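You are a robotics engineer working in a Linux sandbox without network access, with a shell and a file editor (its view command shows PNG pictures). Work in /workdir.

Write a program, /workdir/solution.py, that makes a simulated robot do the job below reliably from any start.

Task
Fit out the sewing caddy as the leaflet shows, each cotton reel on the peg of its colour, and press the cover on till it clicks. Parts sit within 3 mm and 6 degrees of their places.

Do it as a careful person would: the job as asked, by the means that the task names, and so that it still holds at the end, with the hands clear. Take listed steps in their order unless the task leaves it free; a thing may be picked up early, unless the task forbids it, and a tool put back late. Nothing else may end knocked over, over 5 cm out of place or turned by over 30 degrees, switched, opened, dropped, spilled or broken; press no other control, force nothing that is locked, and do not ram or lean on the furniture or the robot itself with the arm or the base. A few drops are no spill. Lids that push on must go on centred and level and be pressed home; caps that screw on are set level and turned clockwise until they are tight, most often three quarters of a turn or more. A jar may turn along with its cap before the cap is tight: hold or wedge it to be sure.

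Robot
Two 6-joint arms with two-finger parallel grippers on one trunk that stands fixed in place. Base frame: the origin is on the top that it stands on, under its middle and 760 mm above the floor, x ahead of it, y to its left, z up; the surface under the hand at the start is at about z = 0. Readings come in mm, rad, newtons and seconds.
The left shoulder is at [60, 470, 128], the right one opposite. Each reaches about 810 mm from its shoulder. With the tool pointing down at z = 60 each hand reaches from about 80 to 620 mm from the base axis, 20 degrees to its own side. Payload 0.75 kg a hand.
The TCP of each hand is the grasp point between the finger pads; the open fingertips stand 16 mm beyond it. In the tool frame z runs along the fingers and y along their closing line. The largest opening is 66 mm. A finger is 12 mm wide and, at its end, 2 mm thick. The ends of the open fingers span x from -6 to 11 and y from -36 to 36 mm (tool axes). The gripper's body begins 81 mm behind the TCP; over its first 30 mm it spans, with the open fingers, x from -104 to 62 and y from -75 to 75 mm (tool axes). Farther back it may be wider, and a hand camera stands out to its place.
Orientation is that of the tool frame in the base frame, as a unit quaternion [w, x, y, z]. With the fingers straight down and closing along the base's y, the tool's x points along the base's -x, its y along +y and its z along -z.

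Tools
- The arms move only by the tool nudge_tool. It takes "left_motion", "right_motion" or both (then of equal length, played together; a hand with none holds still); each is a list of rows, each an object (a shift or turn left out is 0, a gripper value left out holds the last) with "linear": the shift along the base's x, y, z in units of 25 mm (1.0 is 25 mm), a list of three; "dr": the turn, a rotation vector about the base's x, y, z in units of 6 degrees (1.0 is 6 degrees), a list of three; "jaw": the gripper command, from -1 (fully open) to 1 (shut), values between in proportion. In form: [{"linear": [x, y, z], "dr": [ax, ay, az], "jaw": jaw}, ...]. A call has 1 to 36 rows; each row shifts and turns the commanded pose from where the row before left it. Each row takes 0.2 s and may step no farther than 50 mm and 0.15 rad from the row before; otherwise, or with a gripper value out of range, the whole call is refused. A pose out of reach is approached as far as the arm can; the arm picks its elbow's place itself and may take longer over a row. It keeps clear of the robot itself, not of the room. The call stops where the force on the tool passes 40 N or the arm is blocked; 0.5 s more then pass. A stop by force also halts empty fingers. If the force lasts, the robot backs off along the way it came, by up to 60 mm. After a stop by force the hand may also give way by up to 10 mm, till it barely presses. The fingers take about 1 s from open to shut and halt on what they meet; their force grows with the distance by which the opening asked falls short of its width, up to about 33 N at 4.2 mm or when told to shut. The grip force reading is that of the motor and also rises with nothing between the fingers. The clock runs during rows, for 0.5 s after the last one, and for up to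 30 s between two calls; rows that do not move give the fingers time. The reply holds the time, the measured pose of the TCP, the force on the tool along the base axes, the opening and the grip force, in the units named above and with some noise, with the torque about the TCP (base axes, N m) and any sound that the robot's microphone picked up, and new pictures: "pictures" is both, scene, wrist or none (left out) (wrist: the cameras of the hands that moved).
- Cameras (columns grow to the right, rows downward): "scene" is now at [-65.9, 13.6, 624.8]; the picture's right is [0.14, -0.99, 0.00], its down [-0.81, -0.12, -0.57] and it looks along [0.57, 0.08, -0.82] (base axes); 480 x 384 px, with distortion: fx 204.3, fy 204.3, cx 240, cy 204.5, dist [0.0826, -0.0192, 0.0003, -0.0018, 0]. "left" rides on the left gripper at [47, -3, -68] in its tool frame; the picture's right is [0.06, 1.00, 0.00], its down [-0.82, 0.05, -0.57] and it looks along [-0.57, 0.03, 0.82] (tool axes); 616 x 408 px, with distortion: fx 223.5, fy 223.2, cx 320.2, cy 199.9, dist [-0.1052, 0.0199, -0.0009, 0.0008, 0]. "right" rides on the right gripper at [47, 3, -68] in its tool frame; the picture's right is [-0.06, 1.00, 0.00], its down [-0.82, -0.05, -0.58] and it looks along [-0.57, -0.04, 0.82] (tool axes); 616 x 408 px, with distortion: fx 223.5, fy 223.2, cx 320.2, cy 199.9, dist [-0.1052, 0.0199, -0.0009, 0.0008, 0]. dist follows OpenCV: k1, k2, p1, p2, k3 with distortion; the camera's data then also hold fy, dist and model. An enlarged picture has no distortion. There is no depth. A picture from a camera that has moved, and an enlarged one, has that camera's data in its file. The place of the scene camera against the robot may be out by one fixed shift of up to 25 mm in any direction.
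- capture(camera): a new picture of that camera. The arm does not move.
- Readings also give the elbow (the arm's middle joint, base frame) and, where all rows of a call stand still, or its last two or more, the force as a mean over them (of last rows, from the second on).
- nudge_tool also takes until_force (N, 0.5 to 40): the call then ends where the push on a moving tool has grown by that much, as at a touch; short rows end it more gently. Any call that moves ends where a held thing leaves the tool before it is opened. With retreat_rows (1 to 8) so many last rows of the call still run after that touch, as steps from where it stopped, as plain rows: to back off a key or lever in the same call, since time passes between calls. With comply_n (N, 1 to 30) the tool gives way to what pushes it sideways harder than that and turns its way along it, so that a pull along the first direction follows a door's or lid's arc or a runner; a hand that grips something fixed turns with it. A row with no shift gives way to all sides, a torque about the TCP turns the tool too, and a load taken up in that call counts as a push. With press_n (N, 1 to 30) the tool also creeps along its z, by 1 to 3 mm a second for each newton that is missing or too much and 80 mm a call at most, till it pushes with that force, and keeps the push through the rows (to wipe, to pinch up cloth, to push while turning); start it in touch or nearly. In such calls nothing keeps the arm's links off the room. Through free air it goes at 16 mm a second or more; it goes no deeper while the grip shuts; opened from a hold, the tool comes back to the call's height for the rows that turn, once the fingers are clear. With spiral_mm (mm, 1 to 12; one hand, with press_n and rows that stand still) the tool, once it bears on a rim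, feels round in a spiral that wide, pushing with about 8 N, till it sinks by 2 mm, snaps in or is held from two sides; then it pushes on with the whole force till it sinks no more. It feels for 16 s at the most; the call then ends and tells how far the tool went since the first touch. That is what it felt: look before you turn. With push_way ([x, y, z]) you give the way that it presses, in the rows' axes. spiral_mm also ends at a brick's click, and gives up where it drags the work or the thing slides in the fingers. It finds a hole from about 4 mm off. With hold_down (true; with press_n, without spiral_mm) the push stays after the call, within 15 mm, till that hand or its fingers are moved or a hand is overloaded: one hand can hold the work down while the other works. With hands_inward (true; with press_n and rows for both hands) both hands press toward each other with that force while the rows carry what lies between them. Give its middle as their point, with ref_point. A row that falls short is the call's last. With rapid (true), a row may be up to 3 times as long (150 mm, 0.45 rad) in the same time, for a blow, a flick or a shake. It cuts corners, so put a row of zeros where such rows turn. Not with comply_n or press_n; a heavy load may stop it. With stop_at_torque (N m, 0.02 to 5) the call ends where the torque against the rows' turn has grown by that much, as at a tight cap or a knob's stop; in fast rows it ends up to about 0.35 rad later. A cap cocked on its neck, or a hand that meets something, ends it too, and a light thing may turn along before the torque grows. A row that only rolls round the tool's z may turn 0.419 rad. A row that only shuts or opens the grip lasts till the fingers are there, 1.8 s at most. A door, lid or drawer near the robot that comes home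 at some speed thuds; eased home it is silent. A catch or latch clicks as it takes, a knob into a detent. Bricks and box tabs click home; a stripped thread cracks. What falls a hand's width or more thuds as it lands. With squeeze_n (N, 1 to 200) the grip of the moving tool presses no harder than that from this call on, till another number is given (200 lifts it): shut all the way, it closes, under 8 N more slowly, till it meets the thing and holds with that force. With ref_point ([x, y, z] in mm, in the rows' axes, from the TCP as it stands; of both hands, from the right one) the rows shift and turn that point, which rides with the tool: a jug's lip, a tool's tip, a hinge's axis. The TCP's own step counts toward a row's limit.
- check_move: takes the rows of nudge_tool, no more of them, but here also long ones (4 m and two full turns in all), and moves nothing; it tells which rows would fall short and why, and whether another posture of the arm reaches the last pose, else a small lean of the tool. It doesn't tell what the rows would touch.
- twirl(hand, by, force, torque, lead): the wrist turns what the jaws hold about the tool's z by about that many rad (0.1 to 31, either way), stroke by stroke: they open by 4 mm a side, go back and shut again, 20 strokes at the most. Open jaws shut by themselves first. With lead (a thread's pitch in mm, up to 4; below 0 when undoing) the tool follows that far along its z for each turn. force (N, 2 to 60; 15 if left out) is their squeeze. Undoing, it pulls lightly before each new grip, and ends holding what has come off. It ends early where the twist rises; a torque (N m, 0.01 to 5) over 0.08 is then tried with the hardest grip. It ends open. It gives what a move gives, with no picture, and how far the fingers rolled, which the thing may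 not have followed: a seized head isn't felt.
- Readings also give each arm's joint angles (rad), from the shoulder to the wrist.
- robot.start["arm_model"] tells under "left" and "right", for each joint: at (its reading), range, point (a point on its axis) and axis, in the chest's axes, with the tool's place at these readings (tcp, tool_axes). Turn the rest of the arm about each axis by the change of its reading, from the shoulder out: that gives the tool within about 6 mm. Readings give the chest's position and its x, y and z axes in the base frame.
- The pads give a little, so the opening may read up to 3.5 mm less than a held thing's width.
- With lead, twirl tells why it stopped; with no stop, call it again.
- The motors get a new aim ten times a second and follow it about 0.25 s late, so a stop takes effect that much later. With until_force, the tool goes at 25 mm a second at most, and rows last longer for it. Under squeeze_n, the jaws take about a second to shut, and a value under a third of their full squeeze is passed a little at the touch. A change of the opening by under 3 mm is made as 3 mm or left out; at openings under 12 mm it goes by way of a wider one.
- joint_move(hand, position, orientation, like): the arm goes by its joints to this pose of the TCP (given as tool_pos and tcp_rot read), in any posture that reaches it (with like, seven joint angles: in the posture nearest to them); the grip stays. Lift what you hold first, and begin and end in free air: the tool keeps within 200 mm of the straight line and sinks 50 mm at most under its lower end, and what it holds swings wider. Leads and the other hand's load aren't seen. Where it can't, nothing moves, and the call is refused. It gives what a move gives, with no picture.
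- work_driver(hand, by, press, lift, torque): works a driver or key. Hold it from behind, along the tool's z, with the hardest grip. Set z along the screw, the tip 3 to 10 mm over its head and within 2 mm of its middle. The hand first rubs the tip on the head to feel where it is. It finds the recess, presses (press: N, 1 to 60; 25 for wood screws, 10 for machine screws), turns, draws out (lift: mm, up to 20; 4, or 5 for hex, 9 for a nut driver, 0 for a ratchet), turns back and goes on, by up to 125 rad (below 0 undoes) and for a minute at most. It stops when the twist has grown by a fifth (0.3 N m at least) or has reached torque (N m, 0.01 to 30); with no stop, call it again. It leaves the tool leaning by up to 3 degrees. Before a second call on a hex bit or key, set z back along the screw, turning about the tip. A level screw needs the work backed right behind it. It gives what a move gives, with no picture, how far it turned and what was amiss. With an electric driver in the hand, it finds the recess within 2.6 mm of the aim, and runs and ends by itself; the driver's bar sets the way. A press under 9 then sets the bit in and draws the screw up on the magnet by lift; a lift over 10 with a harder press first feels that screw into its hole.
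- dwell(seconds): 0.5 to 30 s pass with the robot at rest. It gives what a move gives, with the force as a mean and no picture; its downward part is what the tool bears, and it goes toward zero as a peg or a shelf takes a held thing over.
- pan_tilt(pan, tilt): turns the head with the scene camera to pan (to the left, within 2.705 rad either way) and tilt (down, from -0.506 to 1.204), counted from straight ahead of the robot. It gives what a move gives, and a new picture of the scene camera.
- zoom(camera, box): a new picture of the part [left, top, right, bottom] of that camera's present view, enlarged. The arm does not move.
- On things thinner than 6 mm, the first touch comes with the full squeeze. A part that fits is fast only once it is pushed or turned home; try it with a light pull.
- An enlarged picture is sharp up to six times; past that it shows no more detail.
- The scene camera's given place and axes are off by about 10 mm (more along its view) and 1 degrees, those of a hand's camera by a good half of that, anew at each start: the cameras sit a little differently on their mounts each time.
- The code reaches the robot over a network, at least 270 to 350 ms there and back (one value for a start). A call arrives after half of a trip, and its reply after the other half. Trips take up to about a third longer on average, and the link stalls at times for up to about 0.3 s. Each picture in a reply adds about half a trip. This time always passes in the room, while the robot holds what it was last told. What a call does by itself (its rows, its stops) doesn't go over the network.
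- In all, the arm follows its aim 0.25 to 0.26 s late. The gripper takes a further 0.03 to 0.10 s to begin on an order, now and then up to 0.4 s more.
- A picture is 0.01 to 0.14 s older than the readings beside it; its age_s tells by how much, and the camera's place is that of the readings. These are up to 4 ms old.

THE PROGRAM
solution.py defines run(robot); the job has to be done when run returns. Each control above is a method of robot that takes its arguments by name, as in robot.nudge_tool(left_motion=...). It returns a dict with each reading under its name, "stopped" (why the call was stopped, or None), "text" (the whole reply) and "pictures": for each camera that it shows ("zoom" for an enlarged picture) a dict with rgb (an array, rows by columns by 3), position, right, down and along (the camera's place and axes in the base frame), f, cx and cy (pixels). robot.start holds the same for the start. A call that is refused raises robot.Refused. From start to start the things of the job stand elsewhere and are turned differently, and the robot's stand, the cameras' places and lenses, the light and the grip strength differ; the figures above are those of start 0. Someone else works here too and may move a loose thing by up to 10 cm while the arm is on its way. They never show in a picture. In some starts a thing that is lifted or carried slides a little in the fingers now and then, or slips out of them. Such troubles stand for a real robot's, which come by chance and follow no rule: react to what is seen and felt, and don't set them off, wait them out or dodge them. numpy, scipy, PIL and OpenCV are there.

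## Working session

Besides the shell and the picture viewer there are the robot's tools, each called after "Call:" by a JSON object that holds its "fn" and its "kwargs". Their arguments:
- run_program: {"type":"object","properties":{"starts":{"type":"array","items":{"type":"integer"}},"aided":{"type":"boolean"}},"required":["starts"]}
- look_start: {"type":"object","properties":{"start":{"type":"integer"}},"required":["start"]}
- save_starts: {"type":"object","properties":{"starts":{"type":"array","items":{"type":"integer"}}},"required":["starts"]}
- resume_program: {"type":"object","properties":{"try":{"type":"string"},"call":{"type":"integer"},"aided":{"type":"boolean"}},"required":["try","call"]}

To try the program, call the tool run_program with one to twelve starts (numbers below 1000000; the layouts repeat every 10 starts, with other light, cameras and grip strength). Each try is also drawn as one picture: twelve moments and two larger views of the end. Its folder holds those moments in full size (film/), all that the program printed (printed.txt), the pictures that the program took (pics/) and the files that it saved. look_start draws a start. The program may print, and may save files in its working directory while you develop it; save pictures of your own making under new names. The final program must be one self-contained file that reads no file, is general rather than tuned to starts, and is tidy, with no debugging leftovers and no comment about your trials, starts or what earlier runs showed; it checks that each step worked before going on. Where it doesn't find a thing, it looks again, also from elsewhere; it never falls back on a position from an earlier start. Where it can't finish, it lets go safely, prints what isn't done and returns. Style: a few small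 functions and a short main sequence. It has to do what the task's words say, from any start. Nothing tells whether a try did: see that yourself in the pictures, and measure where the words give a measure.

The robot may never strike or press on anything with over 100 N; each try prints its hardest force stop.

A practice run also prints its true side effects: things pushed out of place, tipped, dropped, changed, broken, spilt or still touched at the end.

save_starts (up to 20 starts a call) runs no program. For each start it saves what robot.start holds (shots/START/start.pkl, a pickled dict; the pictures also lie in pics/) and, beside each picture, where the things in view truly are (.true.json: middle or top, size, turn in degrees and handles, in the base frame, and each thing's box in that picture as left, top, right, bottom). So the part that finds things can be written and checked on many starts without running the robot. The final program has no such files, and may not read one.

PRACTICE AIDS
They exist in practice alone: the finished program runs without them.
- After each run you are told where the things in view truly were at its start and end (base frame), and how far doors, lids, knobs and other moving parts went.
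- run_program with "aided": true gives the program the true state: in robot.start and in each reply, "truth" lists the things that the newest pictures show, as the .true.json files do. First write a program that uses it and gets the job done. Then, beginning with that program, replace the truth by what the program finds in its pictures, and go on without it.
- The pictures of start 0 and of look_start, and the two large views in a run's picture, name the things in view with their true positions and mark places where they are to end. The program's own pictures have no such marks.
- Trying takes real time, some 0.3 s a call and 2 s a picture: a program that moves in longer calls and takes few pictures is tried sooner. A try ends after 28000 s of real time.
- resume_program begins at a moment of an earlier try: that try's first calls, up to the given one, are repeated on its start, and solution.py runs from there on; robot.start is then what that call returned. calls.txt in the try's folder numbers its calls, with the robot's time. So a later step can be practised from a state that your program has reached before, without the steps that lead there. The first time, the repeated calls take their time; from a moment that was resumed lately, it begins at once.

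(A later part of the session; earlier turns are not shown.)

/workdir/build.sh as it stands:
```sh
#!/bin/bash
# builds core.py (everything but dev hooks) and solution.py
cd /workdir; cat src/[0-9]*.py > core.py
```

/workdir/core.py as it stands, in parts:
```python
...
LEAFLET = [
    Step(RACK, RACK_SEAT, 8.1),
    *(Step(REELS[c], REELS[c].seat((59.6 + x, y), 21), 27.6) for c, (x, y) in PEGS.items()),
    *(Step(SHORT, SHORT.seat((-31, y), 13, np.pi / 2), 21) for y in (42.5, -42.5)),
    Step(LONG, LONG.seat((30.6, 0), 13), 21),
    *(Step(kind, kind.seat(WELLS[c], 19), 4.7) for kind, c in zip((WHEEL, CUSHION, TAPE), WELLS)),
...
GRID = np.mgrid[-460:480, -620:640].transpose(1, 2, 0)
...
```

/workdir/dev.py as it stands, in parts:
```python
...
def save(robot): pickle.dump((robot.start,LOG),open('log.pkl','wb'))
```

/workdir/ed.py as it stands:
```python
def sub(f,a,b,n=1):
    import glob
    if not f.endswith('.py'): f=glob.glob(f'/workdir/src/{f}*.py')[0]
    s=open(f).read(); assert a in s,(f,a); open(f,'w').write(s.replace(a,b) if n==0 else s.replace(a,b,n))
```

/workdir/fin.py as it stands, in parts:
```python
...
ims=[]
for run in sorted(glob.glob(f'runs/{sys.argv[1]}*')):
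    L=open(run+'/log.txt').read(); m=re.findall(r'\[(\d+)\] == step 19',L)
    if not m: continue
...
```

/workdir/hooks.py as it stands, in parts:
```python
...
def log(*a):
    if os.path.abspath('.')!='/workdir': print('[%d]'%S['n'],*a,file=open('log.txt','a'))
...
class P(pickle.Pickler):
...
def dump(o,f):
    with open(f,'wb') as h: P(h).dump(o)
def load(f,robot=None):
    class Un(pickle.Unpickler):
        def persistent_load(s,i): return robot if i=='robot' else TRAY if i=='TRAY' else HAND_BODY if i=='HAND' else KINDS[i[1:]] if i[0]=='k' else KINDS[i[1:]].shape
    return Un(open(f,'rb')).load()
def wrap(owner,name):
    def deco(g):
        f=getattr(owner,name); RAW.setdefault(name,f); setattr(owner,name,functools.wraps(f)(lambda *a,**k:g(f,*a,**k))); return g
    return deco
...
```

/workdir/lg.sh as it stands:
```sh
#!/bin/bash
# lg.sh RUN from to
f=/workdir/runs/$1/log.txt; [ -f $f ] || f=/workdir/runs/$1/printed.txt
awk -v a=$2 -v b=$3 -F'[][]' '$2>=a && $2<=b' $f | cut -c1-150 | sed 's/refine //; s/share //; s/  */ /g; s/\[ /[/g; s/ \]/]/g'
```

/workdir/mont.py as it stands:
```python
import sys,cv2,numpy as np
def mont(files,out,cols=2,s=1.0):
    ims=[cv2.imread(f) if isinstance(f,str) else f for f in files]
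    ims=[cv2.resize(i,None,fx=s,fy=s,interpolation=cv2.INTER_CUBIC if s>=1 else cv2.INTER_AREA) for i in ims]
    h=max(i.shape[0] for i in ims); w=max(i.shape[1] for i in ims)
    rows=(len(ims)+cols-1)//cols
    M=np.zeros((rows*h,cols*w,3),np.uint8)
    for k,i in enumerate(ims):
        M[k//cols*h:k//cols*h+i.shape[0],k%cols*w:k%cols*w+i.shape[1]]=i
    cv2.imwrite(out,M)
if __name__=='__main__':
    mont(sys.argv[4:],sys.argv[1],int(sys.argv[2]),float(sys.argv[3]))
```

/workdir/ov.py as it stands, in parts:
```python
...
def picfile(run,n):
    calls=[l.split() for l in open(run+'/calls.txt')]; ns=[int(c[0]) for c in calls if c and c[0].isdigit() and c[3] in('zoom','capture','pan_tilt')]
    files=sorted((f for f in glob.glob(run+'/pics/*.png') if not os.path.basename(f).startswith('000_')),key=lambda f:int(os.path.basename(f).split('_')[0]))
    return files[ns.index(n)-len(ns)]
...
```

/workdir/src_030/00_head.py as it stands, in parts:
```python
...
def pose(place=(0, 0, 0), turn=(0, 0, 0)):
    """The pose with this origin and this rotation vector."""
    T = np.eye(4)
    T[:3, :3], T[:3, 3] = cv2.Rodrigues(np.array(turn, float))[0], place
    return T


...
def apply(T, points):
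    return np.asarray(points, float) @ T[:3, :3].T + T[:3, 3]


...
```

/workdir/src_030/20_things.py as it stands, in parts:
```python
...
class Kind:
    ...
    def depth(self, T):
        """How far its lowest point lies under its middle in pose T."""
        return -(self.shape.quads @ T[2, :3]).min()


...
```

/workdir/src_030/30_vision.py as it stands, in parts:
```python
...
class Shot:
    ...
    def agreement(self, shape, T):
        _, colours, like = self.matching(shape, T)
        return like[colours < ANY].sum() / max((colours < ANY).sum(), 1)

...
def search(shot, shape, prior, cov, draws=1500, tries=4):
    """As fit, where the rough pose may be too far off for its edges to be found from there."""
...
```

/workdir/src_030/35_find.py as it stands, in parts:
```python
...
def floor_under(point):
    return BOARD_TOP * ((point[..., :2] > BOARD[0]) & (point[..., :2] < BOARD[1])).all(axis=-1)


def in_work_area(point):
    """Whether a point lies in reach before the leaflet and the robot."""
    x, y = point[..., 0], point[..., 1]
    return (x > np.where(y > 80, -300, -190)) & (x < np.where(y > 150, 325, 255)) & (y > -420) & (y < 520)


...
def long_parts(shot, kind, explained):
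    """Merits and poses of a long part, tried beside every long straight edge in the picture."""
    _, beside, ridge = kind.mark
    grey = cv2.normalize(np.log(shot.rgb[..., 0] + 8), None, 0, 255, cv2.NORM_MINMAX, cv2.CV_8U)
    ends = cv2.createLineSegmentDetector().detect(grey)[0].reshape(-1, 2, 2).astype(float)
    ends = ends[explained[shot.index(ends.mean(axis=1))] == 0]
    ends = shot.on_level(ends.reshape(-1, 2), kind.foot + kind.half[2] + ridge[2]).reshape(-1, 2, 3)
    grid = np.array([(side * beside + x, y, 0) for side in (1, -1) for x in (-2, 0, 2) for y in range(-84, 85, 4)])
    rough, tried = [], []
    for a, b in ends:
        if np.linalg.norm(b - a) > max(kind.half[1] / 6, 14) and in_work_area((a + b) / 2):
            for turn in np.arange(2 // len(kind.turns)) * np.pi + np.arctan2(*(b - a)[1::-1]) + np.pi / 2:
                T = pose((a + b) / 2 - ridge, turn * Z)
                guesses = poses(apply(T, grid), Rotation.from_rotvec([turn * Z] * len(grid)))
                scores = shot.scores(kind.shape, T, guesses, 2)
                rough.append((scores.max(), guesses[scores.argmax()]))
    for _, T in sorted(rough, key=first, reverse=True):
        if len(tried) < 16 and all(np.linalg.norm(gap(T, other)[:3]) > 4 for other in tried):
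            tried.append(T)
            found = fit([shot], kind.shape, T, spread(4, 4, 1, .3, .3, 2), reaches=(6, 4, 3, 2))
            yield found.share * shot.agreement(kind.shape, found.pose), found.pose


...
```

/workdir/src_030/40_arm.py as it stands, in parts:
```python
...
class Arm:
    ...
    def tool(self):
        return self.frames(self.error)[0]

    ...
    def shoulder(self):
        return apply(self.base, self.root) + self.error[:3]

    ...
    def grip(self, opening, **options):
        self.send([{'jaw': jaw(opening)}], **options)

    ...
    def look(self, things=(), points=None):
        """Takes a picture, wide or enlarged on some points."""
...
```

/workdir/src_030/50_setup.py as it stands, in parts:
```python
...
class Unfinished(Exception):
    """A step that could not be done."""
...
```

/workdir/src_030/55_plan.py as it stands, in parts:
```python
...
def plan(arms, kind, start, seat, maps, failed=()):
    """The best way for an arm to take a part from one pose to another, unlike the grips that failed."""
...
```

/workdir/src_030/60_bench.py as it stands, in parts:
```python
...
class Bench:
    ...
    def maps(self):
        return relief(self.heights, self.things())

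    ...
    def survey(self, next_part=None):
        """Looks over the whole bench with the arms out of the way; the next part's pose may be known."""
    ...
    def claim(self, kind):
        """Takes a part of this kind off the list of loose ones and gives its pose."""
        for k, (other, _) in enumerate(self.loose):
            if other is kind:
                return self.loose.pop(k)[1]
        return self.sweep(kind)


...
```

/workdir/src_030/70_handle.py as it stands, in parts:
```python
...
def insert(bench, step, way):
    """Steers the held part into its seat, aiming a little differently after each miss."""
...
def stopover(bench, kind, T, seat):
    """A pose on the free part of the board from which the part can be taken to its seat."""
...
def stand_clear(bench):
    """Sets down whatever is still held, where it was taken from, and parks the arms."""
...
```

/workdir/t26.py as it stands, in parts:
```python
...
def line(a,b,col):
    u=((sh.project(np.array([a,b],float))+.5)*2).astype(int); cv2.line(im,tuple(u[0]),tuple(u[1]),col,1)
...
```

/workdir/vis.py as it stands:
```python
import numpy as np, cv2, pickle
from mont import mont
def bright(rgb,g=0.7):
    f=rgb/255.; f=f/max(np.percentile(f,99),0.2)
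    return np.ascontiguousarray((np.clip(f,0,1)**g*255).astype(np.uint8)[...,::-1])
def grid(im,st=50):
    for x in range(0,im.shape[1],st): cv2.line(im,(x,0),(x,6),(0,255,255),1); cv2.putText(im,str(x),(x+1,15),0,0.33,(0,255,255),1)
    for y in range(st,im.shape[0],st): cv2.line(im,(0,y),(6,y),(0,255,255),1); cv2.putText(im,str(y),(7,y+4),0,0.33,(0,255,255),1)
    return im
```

View /workdir/v/a.png

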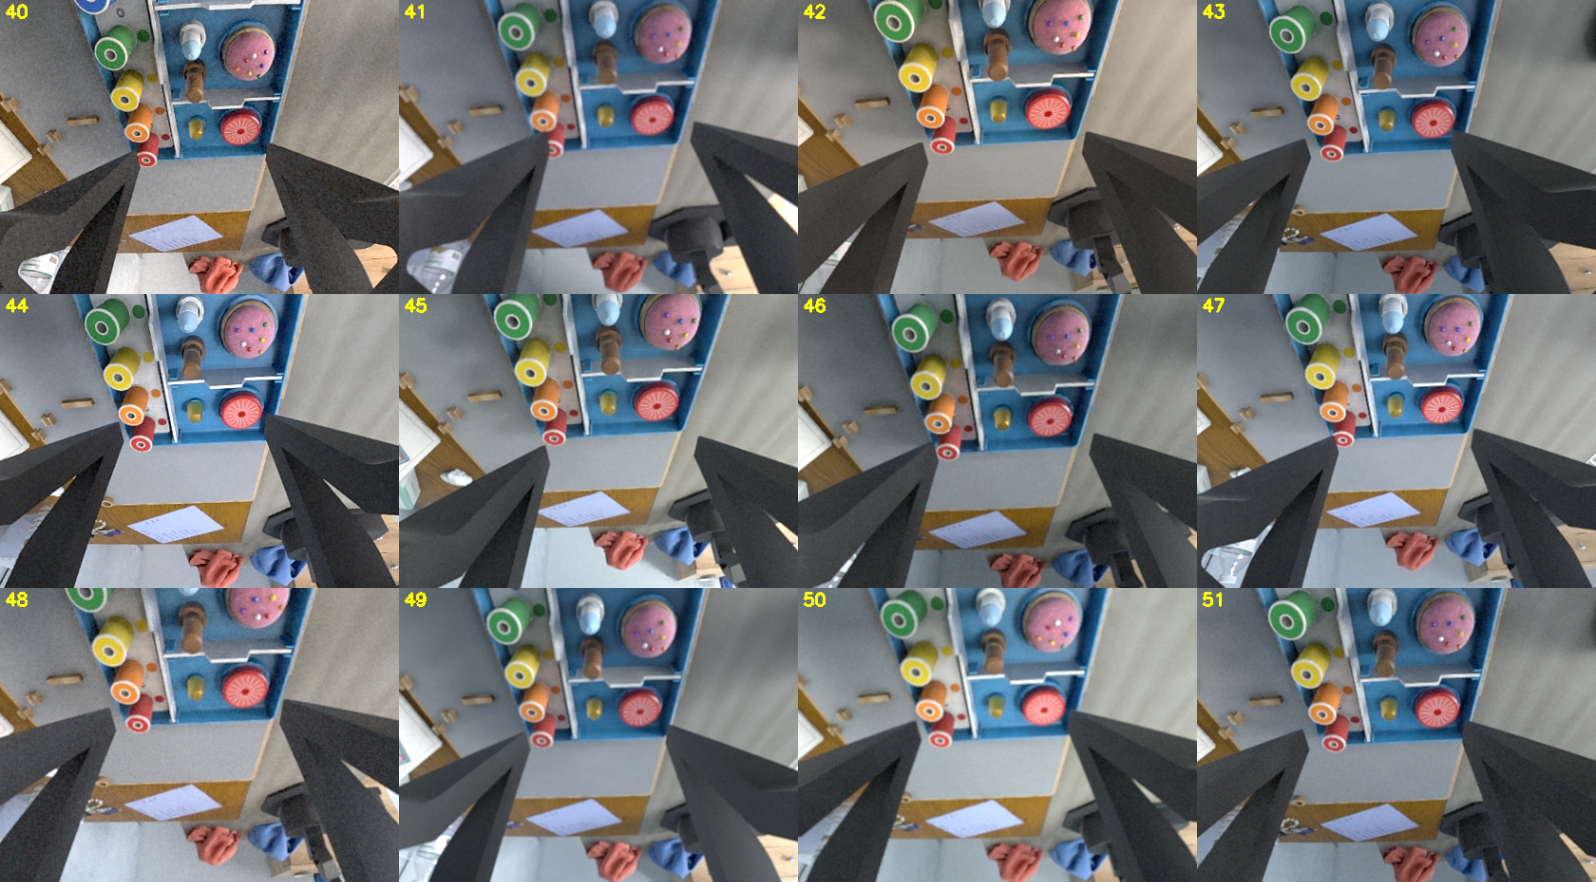

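```bash
cd /workdir; ./lg.sh 030_start48 270 290 | cut -c1-220 | head -5; python - <<'E'
from ed import sub
sub('35',"""            yield found.share * shot.agreement(kind.shape, found.pose), found.pose
""","""            yield found.share * shot.agreement(kind.shape, found.pose) * in_work_area(found.pose[:3, 3]), found.pose
""")
E
./build.sh
cat > stress.py <<'E'
"""practice harness: lets parts fall once, to exercise the recovery"""
import hooks, core
from hooks import *
def main(robot, where, chosen, skip=(), path=None, steps=99):
    dropped=set(); cur={}
    def fall(bench,arm,kind):
        k=len(bench.done)
        if k in dropped or not chosen(k): return
        dropped.add(k); log('DROP',kind.name,'at',arm.tool[:3,3]); arm.grip(arm.opening+5); bench.robot.dwell(seconds=1.5); arm.look(); arm.grip(0)
        if k in skip: raise Unfinished('skipped')
    @wrap(core,'lift')
    def _(f,arm,kind,held):
        f(arm,kind,held)
        if where(len(cur['b'].done))=='lift': fall(cur['b'],arm,kind)
    @wrap(core,'carry')
    def _(f,bench,kind,way):
        if where(len(bench.done))=='carry' and len(bench.done) not in dropped and chosen(len(bench.done)):
            r=np.random.default_rng(int(abs(way.start[0,3])*1000)); way=way._replace(seat=pose([*(way.start-way.seat)[:2,3]*r.uniform(0,.45),0])@way.seat)
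            f(bench,kind,way); fall(bench,way.arm,kind)
        else: f(bench,kind,way)
    @wrap(core,'complete')
    def _(f,bench,step):
        cur['b']=bench
        try: return f(bench,step)
        except Unfinished as e:
            log('RETRY GAVEUP',step.kind.name,e); stand_clear(bench)
            if 'skipped' not in str(e): bench.done.append((step.kind,pose((0,0,-200)))); bench.todo and bench.survey(); bench.done.pop()
            return pose((0,0,-200))
    hooks.main(robot,path,steps)
E
cat > solution.py <<'E'
import sys; sys.path.insert(0,'/workdir')
import stress
def run(robot):
    odd=int(robot.start['left_tool_pos'][0]*10)%2
    stress.main(robot, lambda k:'lift', lambda k:k in (7,8,9) or (k>0 and k%2==odd), skip=(7,8,9))
E
```

```text
[281] survey missing [] found [('cover', 69, -258, 50, 0), ('long divider', 199, -1, 27, 0), ('short divider', 230, 74, 27, 0), ('short divider', 22
[281] == step 6 purple reel t=393
[281] plan l0.5 -45/30>-90/30 at [102.2 168.8 27.8] tilt 0
[283] purple reel [-0. 0.2 0.1 -0. 0.1 0.] 0.86 n 201 at [101. 166.7 26.6] axis [0.1 0.] agree 0.95 sight<approach
[283] plan l0.5 -45/30>-90/30 at [101. 166.7 26.6] tilt 0
```

Call:
{"fn": "run_program", "kwargs": {"starts": [1000,1001,1003,1005,1007,1008]}}

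```text
start 1000: the program ran to its end; ended at 1560 s after 955 calls; force stops 0; side effects: none; picture: runs/031_start1000/film.png
truly, at the start (base frame, mm): reel rack middle [458.0, 15.0, 35.0], turned -90.0 degrees; red cotton reel middle [442.0, 192.0, 29.0], turned -90.0 degrees; orange cotton reel middle [507.0, 223.0, 29.0], turned 43.0 degrees; yellow cotton reel middle [375.0, 192.0, 29.0], turned -90.0 degrees; green cotton reel middle [481.0, 375.0, 12.0], turned -177.0 degrees; blue cotton reel middle [103.0, 253.0, 20.0], turned 7.0 degrees; purple cotton reel middle [442.0, 252.0, 29.0], turned -90.0 degrees; long divider middle [510.0, 15.0, 27.0], turned -90.0 degrees; short divider middle [540.0, 90.0, 27.0], turned -90.0 degrees; short divider middle [540.0, -60.0, 27.0], turned -90.0 degrees; needle wheel middle [391.0, 382.0, 9.0], turned -170.0 degrees; tape measure middle [245.0, 192.0, 18.0], turned -90.0 degrees; pin cushion middle [366.0, 247.0, 25.0], turned 162.0 degrees; brass thimble middle [245.0, 252.0, 20.0], turned -90.0 degrees; white bobbin middle [235.0, 411.0, 6.0], turned -21.0 degrees; white bobbin middle [306.0, 228.0, 15.0], turned 15.0 degrees
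truly, at the end (base frame, mm): reel rack middle [372.0, 14.0, 31.0], turned -90.0 degrees; red cotton reel middle [376.0, 113.0, 41.0], turned -112.0 degrees; orange cotton reel middle [376.0, 73.0, 41.0], turned 11.0 degrees; yellow cotton reel middle [376.0, 34.0, 41.0], turned -112.0 degrees; green cotton reel middle [376.0, -6.0, 41.0], turned 72.0 degrees; blue cotton reel middle [376.0, -46.0, 41.0], turned 72.0 degrees; purple cotton reel middle [375.0, -87.0, 41.0], turned -165.0 degrees; long divider middle [491.0, 15.0, 16.0], turned -90.0 degrees; short divider middle [527.0, 89.0, 21.0], turned -90.0 degrees; short divider middle [540.0, -61.0, 27.0], turned -90.0 degrees; needle wheel middle [263.0, 99.0, 28.0], turned 161.0 degrees; tape measure middle [263.0, -71.0, 28.0], turned -61.0 degrees; pin cushion middle [262.0, 14.0, 35.0], turned 144.0 degrees; brass thimble middle [315.0, 100.0, 30.0], turned 166.0 degrees; white bobbin middle [314.0, -71.0, 25.0], turned -141.0 degrees; white bobbin middle [315.0, -71.0, 37.0], turned 11.0 degrees

start 1001: the program ran to its end; ended at 1560 s after 999 calls; force stops 0; side effects: none; picture: runs/031_start1001/film.png
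truly, at the start (base frame, mm): reel rack middle [408.0, 15.0, 35.0], turned -90.0 degrees; red cotton reel middle [392.0, 192.0, 29.0], turned -90.0 degrees; orange cotton reel middle [482.0, 212.0, 29.0], turned 153.0 degrees; yellow cotton reel middle [325.0, 192.0, 29.0], turned -90.0 degrees; green cotton reel middle [401.0, 330.0, 29.0], turned -116.0 degrees; blue cotton reel middle [325.0, 410.0, 20.0], turned 87.0 degrees; purple cotton reel middle [388.0, 267.0, 29.0], turned 32.0 degrees; long divider middle [460.0, 15.0, 27.0], turned -90.0 degrees; short divider middle [490.0, 90.0, 27.0], turned -90.0 degrees; short divider middle [490.0, -60.0, 27.0], turned -90.0 degrees; needle wheel middle [216.0, 337.0, 18.0], turned -78.0 degrees; tape measure middle [195.0, 192.0, 18.0], turned -90.0 degrees; pin cushion middle [325.0, 252.0, 25.0], turned -90.0 degrees; brass thimble middle [197.0, 266.0, 20.0], turned 128.0 degrees; white bobbin middle [110.0, 221.0, 6.0], turned -19.0 degrees; white bobbin middle [238.0, 242.0, 15.0], turned 40.0 degrees
truly, at the end (base frame, mm): reel rack middle [321.0, 15.0, 31.0], turned -90.0 degrees; red cotton reel middle [325.0, 114.0, 41.0], turned -89.0 degrees; orange cotton reel middle [325.0, 74.0, 41.0], turned 113.0 degrees; yellow cotton reel middle [325.0, 35.0, 41.0], turned -119.0 degrees; green cotton reel middle [325.0, -5.0, 41.0], turned 71.0 degrees; blue cotton reel middle [325.0, -46.0, 41.0], turned 28.0 degrees; purple cotton reel middle [325.0, -86.0, 41.0], turned -7.0 degrees; long divider middle [460.0, 16.0, 27.0], turned -90.0 degrees; short divider middle [482.0, 89.0, 20.0], turned -90.0 degrees; short divider middle [490.0, -59.0, 27.0], turned -90.0 degrees; needle wheel middle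 [212.0, 99.0, 28.0], turned -78.0 degrees; tape measure middle [212.0, -71.0, 28.0], turned -69.0 degrees; pin cushion middle [212.0, 13.0, 35.0], turned -89.0 degrees; brass thimble middle [264.0, 98.0, 30.0], turned 127.0 degrees; white bobbin middle [264.0, -71.0, 25.0], turned 28.0 degrees; white bobbin middle [263.0, -71.0, 48.0], turned 38.0 degrees

start 1003: the program ran to its end; ended at 1655 s after 1052 calls; force stops 0; side effects: none; picture: runs/031_start1003/film.png
truly, at the start (base frame, mm): reel rack middle [408.0, 15.0, 35.0], turned -90.0 degrees; red cotton reel middle [392.0, 192.0, 29.0], turned -90.0 degrees; orange cotton reel middle [539.0, 234.0, 12.0], turned 97.0 degrees; yellow cotton reel middle [325.0, 192.0, 29.0], turned -90.0 degrees; green cotton reel middle [421.0, 318.0, 29.0], turned 86.0 degrees; blue cotton reel middle [193.0, 421.0, 20.0], turned 156.0 degrees; purple cotton reel middle [392.0, 252.0, 29.0], turned -90.0 degrees; long divider middle [460.0, 15.0, 27.0], turned -90.0 degrees; short divider middle [490.0, 90.0, 27.0], turned -90.0 degrees; short divider middle [490.0, -60.0, 27.0], turned -90.0 degrees; needle wheel middle [77.0, 181.0, 9.0], turned -176.0 degrees; tape measure middle [195.0, 192.0, 18.0], turned -90.0 degrees; pin cushion middle [325.0, 252.0, 25.0], turned -90.0 degrees; brass thimble middle [226.0, 241.0, 20.0], turned 109.0 degrees; white bobbin middle [333.0, 428.0, 6.0], turned 124.0 degrees; white bobbin middle [152.0, 249.0, 10.0], turned 84.0 degrees
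truly, at the end (base frame, mm): reel rack middle [322.0, 15.0, 31.0], turned -90.0 degrees; red cotton reel middle [325.0, 114.0, 41.0], turned -103.0 degrees; orange cotton reel middle [326.0, 74.0, 41.0], turned -7.0 degrees; yellow cotton reel middle [326.0, 34.0, 41.0], turned -119.0 degrees; green cotton reel middle [326.0, -6.0, 41.0], turned -168.0 degrees; blue cotton reel middle [327.0, -46.0, 41.0], turned -128.0 degrees; purple cotton reel middle [327.0, -86.0, 41.0], turned -144.0 degrees; long divider middle [454.0, 15.0, 32.0], turned -88.0 degrees; short divider middle [475.0, 89.0, 21.0], turned -90.0 degrees; short divider middle [490.0, -60.0, 27.0], turned -91.0 degrees; needle wheel middle [213.0, 99.0, 28.0], turned -129.0 degrees; tape measure middle [213.0, -71.0, 28.0], turned -69.0 degrees; pin cushion middle [212.0, 14.0, 35.0], turned -91.0 degrees; brass thimble middle [265.0, 100.0, 30.0], turned 109.0 degrees; white bobbin middle [265.0, -71.0, 48.0], turned 70.0 degrees; white bobbin middle [265.0, -71.0, 37.0], turned -170.0 degrees

start 1005: the program ran to its end; ended at 2169 s after 1416 calls; force stops 0; side effects: none; picture: runs/031_start1005/film.png
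truly, at the start (base frame, mm): reel rack middle [458.0, 15.0, 35.0], turned -90.0 degrees; red cotton reel middle [442.0, 192.0, 29.0], turned -90.0 degrees; orange cotton reel middle [529.0, 211.0, 29.0], turned 4.0 degrees; yellow cotton reel middle [576.0, 211.0, 20.0], turned 91.0 degrees; green cotton reel middle [415.0, 295.0, 29.0], turned -76.0 degrees; blue cotton reel middle [286.0, 390.0, 20.0], turned -55.0 degrees; purple cotton reel middle [442.0, 252.0, 29.0], turned -90.0 degrees; long divider middle [510.0, 15.0, 27.0], turned -90.0 degrees; short divider middle [540.0, 90.0, 27.0], turned -90.0 degrees; short divider middle [540.0, -60.0, 27.0], turned -90.0 degrees; needle wheel middle [386.0, 396.0, 9.0], turned -160.0 degrees; tape measure middle [245.0, 192.0, 18.0], turned -90.0 degrees; pin cushion middle [332.0, 250.0, 25.0], turned -126.0 degrees; brass thimble middle [226.0, 268.0, 20.0], turned -90.0 degrees; white bobbin middle [211.0, 423.0, 6.0], turned -105.0 degrees; white bobbin middle [196.0, 199.0, 6.0], turned 124.0 degrees
truly, at the end (base frame, mm): reel rack middle [372.0, 15.0, 31.0], turned -90.0 degrees; red cotton reel middle [377.0, 115.0, 41.0], turned -155.0 degrees; orange cotton reel middle [377.0, 75.0, 41.0], turned -39.0 degrees; yellow cotton reel middle [559.0, 160.0, 18.0], turned 129.0 degrees; green cotton reel middle [376.0, -5.0, 41.0], turned -105.0 degrees; blue cotton reel middle [376.0, -45.0, 41.0], turned -104.0 degrees; purple cotton reel middle [376.0, -85.0, 41.0], turned -150.0 degrees; long divider middle [494.0, 15.0, 17.0], turned -90.0 degrees; short divider middle [540.0, 91.0, 27.0], turned -90.0 degrees; short divider middle [540.0, -60.0, 27.0], turned -90.0 degrees; needle wheel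 middle [263.0, 99.0, 28.0], turned 170.0 degrees; tape measure middle [263.0, -71.0, 28.0], turned -60.0 degrees; pin cushion middle [263.0, 14.0, 35.0], turned -155.0 degrees; brass thimble middle [315.0, 99.0, 30.0], turned -89.0 degrees; white bobbin middle [315.0, -71.0, 37.0], turned 48.0 degrees; white bobbin middle [315.0, -71.0, 25.0], turned 57.0 degrees

start 1007: the program ran to its end; ended at 1607 s after 997 calls; force stops 0; side effects: none; picture: runs/031_start1007/film.png
truly, at the start (base frame, mm): reel rack middle [458.0, 15.0, 35.0], turned -90.0 degrees; red cotton reel middle [442.0, 192.0, 29.0], turned -90.0 degrees; orange cotton reel middle [508.0, 174.0, 29.0], turned -41.0 degrees; yellow cotton reel middle [375.0, 192.0, 29.0], turned -90.0 degrees; green cotton reel middle [586.0, 302.0, 12.0], turned -90.0 degrees; blue cotton reel middle [406.0, 388.0, 20.0], turned 49.0 degrees; purple cotton reel middle [457.0, 273.0, 29.0], turned 123.0 degrees; long divider middle [510.0, 15.0, 27.0], turned -90.0 degrees; short divider middle [540.0, 90.0, 27.0], turned -90.0 degrees; short divider middle [540.0, -60.0, 27.0], turned -90.0 degrees; needle wheel middle [157.0, 183.0, 9.0], turned 3.0 degrees; tape measure middle [245.0, 192.0, 18.0], turned -90.0 degrees; pin cushion middle [375.0, 252.0, 25.0], turned -90.0 degrees; brass thimble middle [245.0, 252.0, 20.0], turned -90.0 degrees; white bobbin middle [231.0, 347.0, 11.0], turned 52.0 degrees; white bobbin middle [310.0, 252.0, 15.0], turned -90.0 degrees
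truly, at the end (base frame, mm): reel rack middle [372.0, 15.0, 31.0], turned -90.0 degrees; red cotton reel middle [376.0, 115.0, 41.0], turned -110.0 degrees; orange cotton reel middle [376.0, 75.0, 41.0], turned -85.0 degrees; yellow cotton reel middle [376.0, 36.0, 41.0], turned -113.0 degrees; green cotton reel middle [377.0, -5.0, 41.0], turned 51.0 degrees; blue cotton reel middle [377.0, -45.0, 41.0], turned 30.0 degrees; purple cotton reel middle [376.0, -85.0, 41.0], turned 77.0 degrees; long divider middle [510.0, 13.0, 27.0], turned -90.0 degrees; short divider middle [540.0, 92.0, 27.0], turned -90.0 degrees; short divider middle [540.0, -58.0, 27.0], turned -90.0 degrees; needle wheel middle [263.0, 100.0, 28.0], turned 33.0 degrees; tape measure middle [263.0, -71.0, 28.0], turned -61.0 degrees; pin cushion middle [263.0, 15.0, 35.0], turned -96.0 degrees; brass thimble middle [314.0, 101.0, 30.0], turned -172.0 degrees; white bobbin middle [314.0, -70.0, 48.0], turned -98.0 degrees; white bobbin middle [314.0, -70.0, 25.0], turned -118.0 degrees

start 1008: the program ran to its end; ended at 1653 s after 1056 calls; force stops 0; side effects: none; picture: runs/031_start1008/film.png
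truly, at the start (base frame, mm): reel rack middle [458.0, 15.0, 35.0], turned -90.0 degrees; red cotton reel middle [442.0, 192.0, 29.0], turned -90.0 degrees; orange cotton reel middle [574.0, 199.0, 20.0], turned 134.0 degrees; yellow cotton reel middle [375.0, 192.0, 29.0], turned -90.0 degrees; green cotton reel middle [460.0, 300.0, 29.0], turned -17.0 degrees; blue cotton reel middle [69.0, 219.0, 20.0], turned 10.0 degrees; purple cotton reel middle [458.0, 241.0, 29.0], turned -38.0 degrees; long divider middle [510.0, 15.0, 27.0], turned -90.0 degrees; short divider middle [540.0, 90.0, 27.0], turned -90.0 degrees; short divider middle [540.0, -60.0, 27.0], turned -90.0 degrees; needle wheel middle [265.0, 328.0, 18.0], turned 3.0 degrees; tape measure middle [245.0, 192.0, 18.0], turned -90.0 degrees; pin cushion middle [380.0, 268.0, 25.0], turned -58.0 degrees; brass thimble middle [195.0, 186.0, 11.0], turned 154.0 degrees; white bobbin middle [408.0, 386.0, 6.0], turned -168.0 degrees; white bobbin middle [260.0, 240.0, 15.0], turned -79.0 degrees
truly, at the end (base frame, mm): reel rack middle [372.0, 15.0, 31.0], turned -90.0 degrees; red cotton reel middle [376.0, 115.0, 41.0], turned -110.0 degrees; orange cotton reel middle [377.0, 75.0, 41.0], turned 75.0 degrees; yellow cotton reel middle [376.0, 35.0, 41.0], turned -112.0 degrees; green cotton reel middle [376.0, -6.0, 41.0], turned -63.0 degrees; blue cotton reel middle [376.0, -45.0, 41.0], turned 166.0 degrees; purple cotton reel middle [377.0, -86.0, 41.0], turned -98.0 degrees; long divider middle [499.0, 16.0, 29.0], turned -93.0 degrees; short divider middle [540.0, 91.0, 27.0], turned -90.0 degrees; short divider middle [525.0, -60.0, 21.0], turned -90.0 degrees; needle wheel middle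 [263.0, 99.0, 28.0], turned -13.0 degrees; tape measure middle [263.0, -71.0, 28.0], turned -61.0 degrees; pin cushion middle [263.0, 14.0, 35.0], turned -79.0 degrees; brass thimble middle [315.0, 99.0, 30.0], turned 84.0 degrees; white bobbin middle [315.0, -70.0, 25.0], turned 132.0 degrees; white bobbin middle [314.0, -70.0, 48.0], turned -92.0 degrees
```

```bash
cd /workdir; export OMP_NUM_THREADS=1 OPENBLAS_NUM_THREADS=1; cat > ds.py <<'E'
"""ds.py RUNPREFIX: per drop, what followed"""
import sys,re,glob
for run in sorted(glob.glob(f'runs/{sys.argv[1]}*')):
    out=[]
    for l in open(run+'/log.txt'):
        n=l.split()[0]
        if 'DROP' in l: out.append(n+re.search(r'DROP (\w+)',l)[1]+':'); first=True
        elif 'RETRY' in l and 'not in the fingers' not in l and 'skipped' not in l: out.append('{'+n+l.split('RETRY')[1].strip()[-34:]+'}')
        elif 'STOPPED' in l and 'left the tool' not in l: out.append('{'+l.strip()[:110]+'}')
        elif 'missing' in l and 'missing []' not in l: out.append('{'+n+re.search(r'missing (\[.*?\])',l)[1][:40]+'}')
        elif 'plan' in l and out and out[-1].endswith(':'): out[-1]+=re.search(r'tilt (\d+)',l)[1]
    print(run[5:],' '.join(out)[:1800])
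E
python ds.py 031
cat > dv.py <<'E'
"""dv.py RUNPREFIX word: pictures right after drops"""
from ov import *
from vis import bright
import re
ims=[]
for run in sorted(glob.glob(f'runs/{sys.argv[1]}*')):
    for n in re.findall(r'\[(\d+)\] DROP [^\n]*'+sys.argv[2],open(run+'/log.txt').read()):
        im=bright(np.float32(Image.open(picfile(run,int(n)+3)).convert('RGB')))[0:280,120:520].copy(); cv2.putText(im,run.split('start')[1]+' '+n,(5,18),0,.6,(0,255,255),2); ims.append(im)
mont(ims,'v/a.png',6 if len(ims)>12 else 4,.75 if len(ims)>12 else 1)
E
python dv.py 031 divider
```

```text
031_start1000 [82]red:0 [180]yellow:0 [281]blue:90 [384]short:6 [400]short:0 [419]long:2 [456]pin:0 [575]chalk:90 [672]thimble:92 [771]bobbin:0 [879]cover:1
031_start1001 [115]orange:0 [227]green:90 [329]purple:0 [412]short:6 [429]short:0 [445]long:0 [461]needle:0 [571]tape:0 [675]needle:77 [783]bobbin:0 [890]bobbin:0
031_start1003 [130]orange:89 [237]green:91 {[311]d does not get round the blue reel} [384]purple:2 [465]short:6 [481]short:0 [497]long:0 [514]needle:0 [615]tape:0 [720]needle:89 [834]bobbin:0 [947]bobbin:0
031_start1005 [99]red:90 [209]yellow:70 {[260]the yellow reel cannot be gripped} {[304]['yellow reel']} {[306]['yellow reel']} {[308]['yellow reel']} {[310]['yellow reel']} {[312]['yellow reel']} {[314]['yellow reel']} {[316]['yellow reel']} {[318]['yellow reel']} {[320]['yellow reel']} {[323]['yellow reel']} {[325]['yellow reel']} {[325]the yellow reel was not found} {[371]the yellow reel cannot be gripped} {[415]['yellow reel']} {[417]['yellow reel']} {[419]['yellow reel']} {[421]['yellow reel']} {[423]['yellow reel']} {[425]['yellow reel']} {[427]['yellow reel']} {[429]['yellow reel']} {[431]['yellow reel']} {[434]['yellow reel']} {[436]['yellow reel']} {[436]the yellow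 reel was not found} {[482]the yellow reel cannot be gripped} {[526]['yellow reel']} {[528]['yellow reel']} {[530]['yellow reel']} {[532]['yellow reel']} {[534]['yellow reel']} {[536]['yellow reel']} {[538]['yellow reel']} {[540]['yellow reel']} {[542]['yellow reel']} {[545]['yellow reel']} {[547]['yellow reel']} {[547]the yellow reel was not found} {[593]the yellow reel cannot be gripped} {[593] the yellow reel cannot be gripped} [669]blue:0 [784]short:6 [800]short:0 [816]long:0 [859]pin:0 [965]chalk:0 [1077]thimble:0 [1196]bobbin:0 [1332]cover:1
031_start1007 [92]red:0 [196]yellow:0 [339]blue:88 [438]short:6 [455]short:0 [472]long:0 [511]pin:0 [609]chalk:0 [712]thimble:92 [816]bobbin:0 [918]cover:0
031_start1008 [92]red:0 [200]yellow:0 [304]blue:0 [411]short:6 [428]short:0 [444]long:2 [483]pin:0 [591]chalk:23 [698]thimble:0 [810]bobbin:0 {[862]the bobbin is not where it was} [977]cover:1
```

View /workdir/v/a.png

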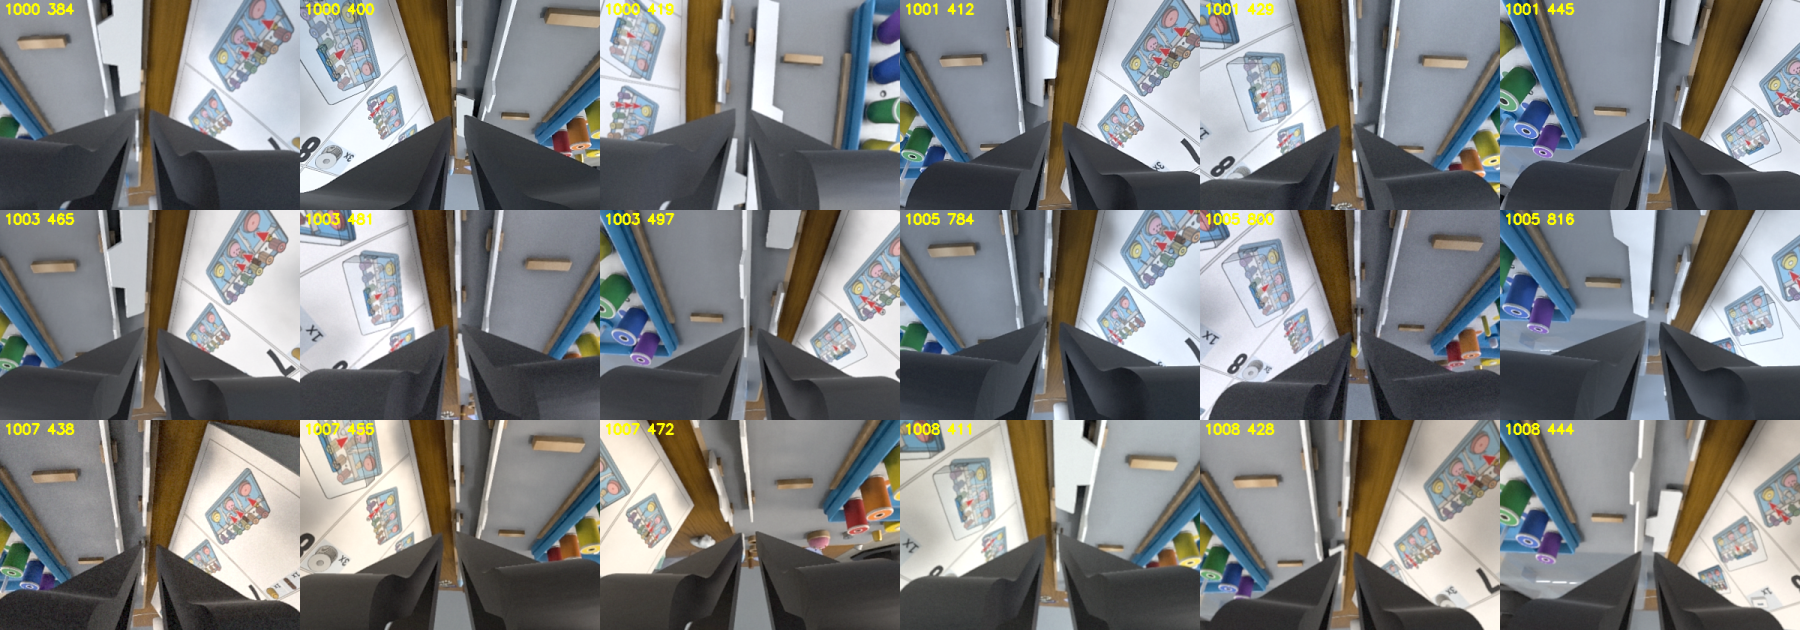

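```bash
cd /workdir; export OMP_NUM_THREADS=1 OPENBLAS_NUM_THREADS=1; cat > t50.py <<'E'
from hooks import *
import glob
from PIL import Image
im=np.full((900,800,3),255,np.uint8); P=lambda p:(int(800-(p[1]+50)*1.25),int(900-(p[0]+330)*1.25))
rows=[]
for k in range(40,50):
    run=f'runs/030_start{k}'; b,_=load(glob.glob(run+'/state_00_*')[0])
    if k==40:
        H=b.heights; 
        for x in range(-330,390,2):
            for y in range(-50,590,2):
                h=H[x+460,y+620]; cv2.circle(im,P((x,y)),2,(255-min(int(h*3),160),)*3,-1)
    cv2.circle(im,P(b.arms[0].shoulder),5,(0,0,0),-1)
    for kind,T in b.loose:
        if kind.round:
            tilt=np.degrees(np.arccos(min(abs(T[2,2]),1))); c=(255,0,0) if tilt>50 else (0,160,0) if tilt>5 else (0,0,255)
            cv2.circle(im,P(T[:3,3]),4,c,-1); 
            if tilt>5: cv2.line(im,P(T[:3,3]-T[:3,2]*kind.half[2]),P(T[:3,3]+T[:3,2]*kind.half[2]),c,2)
            if tilt>5 or not(-90<T[0,3]<215 and T[1,3]<300): cv2.putText(im,kind.name[:3]+str(k%10),P(T[:3,3]+[0,-6,0]),0,.38,(0,0,0),1)
Image.fromarray(im).save('v/a.png')
E
python t50.py; ./lg.sh 031_start1005 205 260 | cut -c1-170 | grep -v inspect
```

```text
[205] yellow reel [-0.3 0.5 0.8 0. -0.2 0.] 0.68 n 175 at [264.2 196. 20.1] axis [-0.4 0.3] agree 0.93 confirm<pick
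[207] settled in 1 [-0.3 0.6 0.1] yaw 0.1 
[208] grip 0.0 -> 23.8 F33 moved [0.7 -0.8 0.1]
[209] DROP yellow reel at [262.2 196.4 120.1]
[210] grip 28.8 -> 28.8 F0 moved [0.8 0.9 0.4]
[213] grip 0.0 -> 0.0 F26 moved [0.7 -0.6 0.1]
[213] RETRY the yellow reel is not in the fingers
[213] RETRY the yellow reel is not in the fingers
[214] grip 8.0 -> 8.0 F0 moved [-0.3 -0.5 -0.]
[260] survey missing [] found [('cover', 69, -257, 50, 0), ('long divider', 199, 0, 27, 0), ('short divider', 229, 75, 27, 0), ('short divider', 230
[260] == step 3 yellow reel t=372
[260] plan linf -25/10>-0/-60 at [245.9 145.1 20.1] tilt 70
[260] plan linf -25/70>-25/70 at [245.9 145.1 20.1] tilt 70
[260] RETRY the yellow reel cannot be gripped
```

View /workdir/v/a.png

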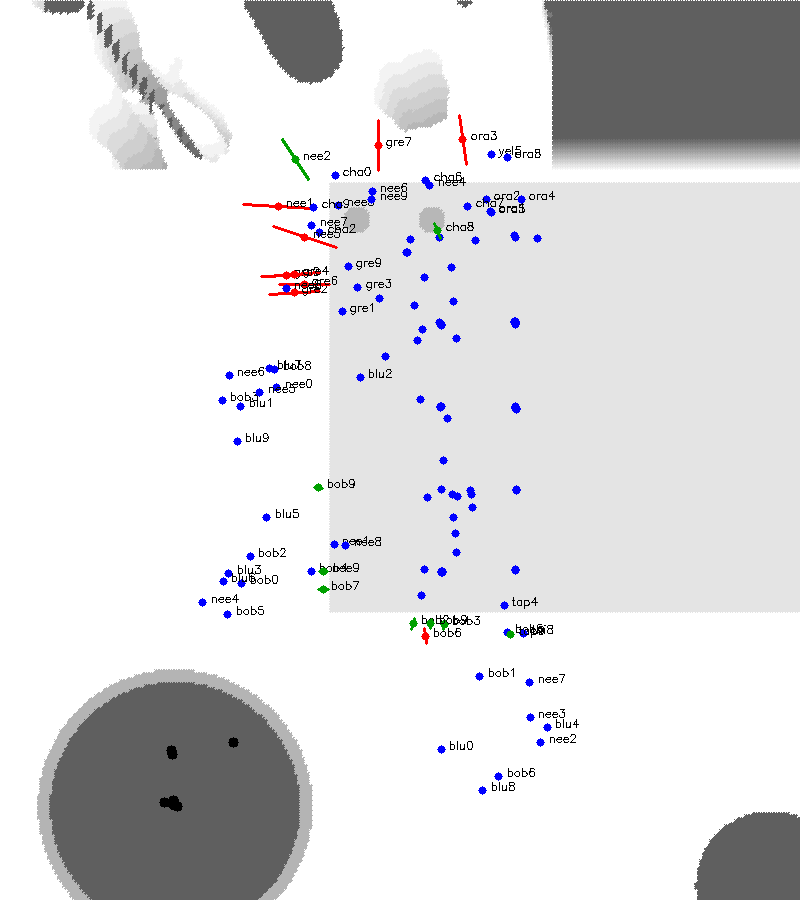

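```bash
cd /workdir; export OMP_NUM_THREADS=1 OPENBLAS_NUM_THREADS=1; cat > fz.py <<'E'
"""fz.py MODE N: planner feasibility on synthetic placements. MODE up|edge|lying"""
from hooks import *
import glob
from PIL import Image
mode,N=sys.argv[1],int(sys.argv[2]); rng=np.random.default_rng(int(sys.argv[3]) if len(sys.argv)>3 else 0)
core.plan=RAW['plan']
im=np.full((900,800,3),255,np.uint8); P=lambda p:(int(800-(p[1]+50)*1.25),int(900-(p[0]+330)*1.25))
cnt={}; bad=[]; t0=time.time()
for it in range(N):
    run=f'runs/030_start{rng.integers(40,50)}'; k=rng.choice([1,2,3,4,5,6,10,11,12,13,13,14,14,15,15,16,17,18] if mode=='up' else [1,3,6,13,13,14,15,16])
    b,_=load(sorted(glob.glob(run+'/state_%02d_*'%k))[-1]); step=LEAFLET[k]; kind=step.kind; b.claim(kind)
    if it==0:
        for x in range(-330,390,2):
            for y in range(-50,590,2): cv2.circle(im,P((x,y)),2,(255-min(int(b.heights[x+460,y+620]*3),160),)*3,-1)
    m=b.maps(); 
    while True:
        if mode=='edge':
            e=rng.integers(3); out=kind.half[2]+rng.uniform(2,14)
            p,h=[((245+out,rng.uniform(175,327)),0),((rng.uniform(-100,245),327+out),np.pi/2),((-100-out,rng.uniform(160,327)),np.pi)][e]; h+=rng.normal()*.25
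        else: p,h=(rng.uniform(-245,275),rng.uniform(155,440)),rng.uniform(0,6.28)
        T=pose((*p,0),h*Z)@pose(turn=Y*(mode!='up')*np.pi/2); T[2,3]=floor_under(T[:3,3])+kind.depth(T)
        pts=apply(T,kind.shape.quads[:,0]); c=np.int32(pts[:,:2]-GRID[0,0])
        if np.linalg.norm(T[:2,3]-b.arms[0].shoulder[:2])>170 and (m[0 if mode!='lying' else 3][c[:,0],c[:,1]]<12).all(): break
    seat=b.seat(step); w=core.plan(b.arms,kind,T,seat,m); res='direct'
    if not np.isfinite(w.cost):
        s=core.stopover(b,kind,T,seat); res='stop' if np.isfinite(core.plan(b.arms,kind,T,s,m).cost+core.plan(b.arms,kind,s,seat,m).cost) else 'FAIL'
    cnt[res]=cnt.get(res,0)+1; c={'direct':(0,0,255),'stop':(0,170,0),'FAIL':(255,0,0)}[res]
    cv2.circle(im,P(T[:3,3]),3,c,-1); cv2.arrowedLine(im,P(T[:3,3]-T[:3,2]*kind.half[2]),P(T[:3,3]+T[:3,2]*kind.half[2]),c,1)
    if res!='direct': cv2.putText(im,kind.name[:3]+run[-1],P(T[:3,3]+[0,-6,0]),0,.38,c,1)
    if res=='FAIL': bad.append((run,k,T))
print(mode,cnt,'%.0fs'%(time.time()-t0)); Image.fromarray(im[30:,50:700]).save(f'v/fz_{mode}.png'); pickle.dump(bad,open(f'v/bad_{mode}.pkl','wb'))
E
for m in up edge lying; do timeout 190 python fz.py $m 130; done; python mont.py v/a.png 3 0.9 v/fz_up.png v/fz_edge.png v/fz_lying.png
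```

```text
up {'direct': 129, 'FAIL': 1} 90s
edge {'direct': 115, 'stop': 13, 'FAIL': 2} 166s[ WARN:0@0.030] global loadsave.cpp:275 findDecoder imread_('v/fz_lying.png'): can't open/read file: check file path/integrity
Traceback (most recent call last):
  File "/workdir/mont.py", line 12, in <module>
    mont(sys.argv[4:],sys.argv[1],int(sys.argv[2]),float(sys.argv[3]))
    ~~~~^^^^^^^^^^^^^^^^^^^^^^^^^^^^^^^^^^^^^^^^^^^^^^^^^^^^^^^^^^^^^^
  File "/workdir/mont.py", line 4, in mont
    ims=[cv2.resize(i,None,fx=s,fy=s,interpolation=cv2.INTER_CUBIC if s>=1 else cv2.INTER_AREA) for i in ims]
         ~~~~~~~~~~^^^^^^^^^^^^^^^^^^^^^^^^^^^^^^^^^^^^^^^^^^^^^^^^^^^^^^^^^^^^^^^^^^^^^^^^^^^^
cv2.error: OpenCV(4.12.0) /io/opencv/modules/imgproc/src/resize.cpp:4208: error: (-215:Assertion failed) !ssize.empty() in function 'resize'
```

```bash
cd /workdir; export OMP_NUM_THREADS=1 OPENBLAS_NUM_THREADS=1; timeout 500 python fz.py lying 130; python mont.py v/a.png 3 0.9 v/fz_up.png v/fz_edge.png v/fz_lying.png
```

```text
lying {'direct': 110, 'FAIL': 7, 'stop': 13} 212s
```

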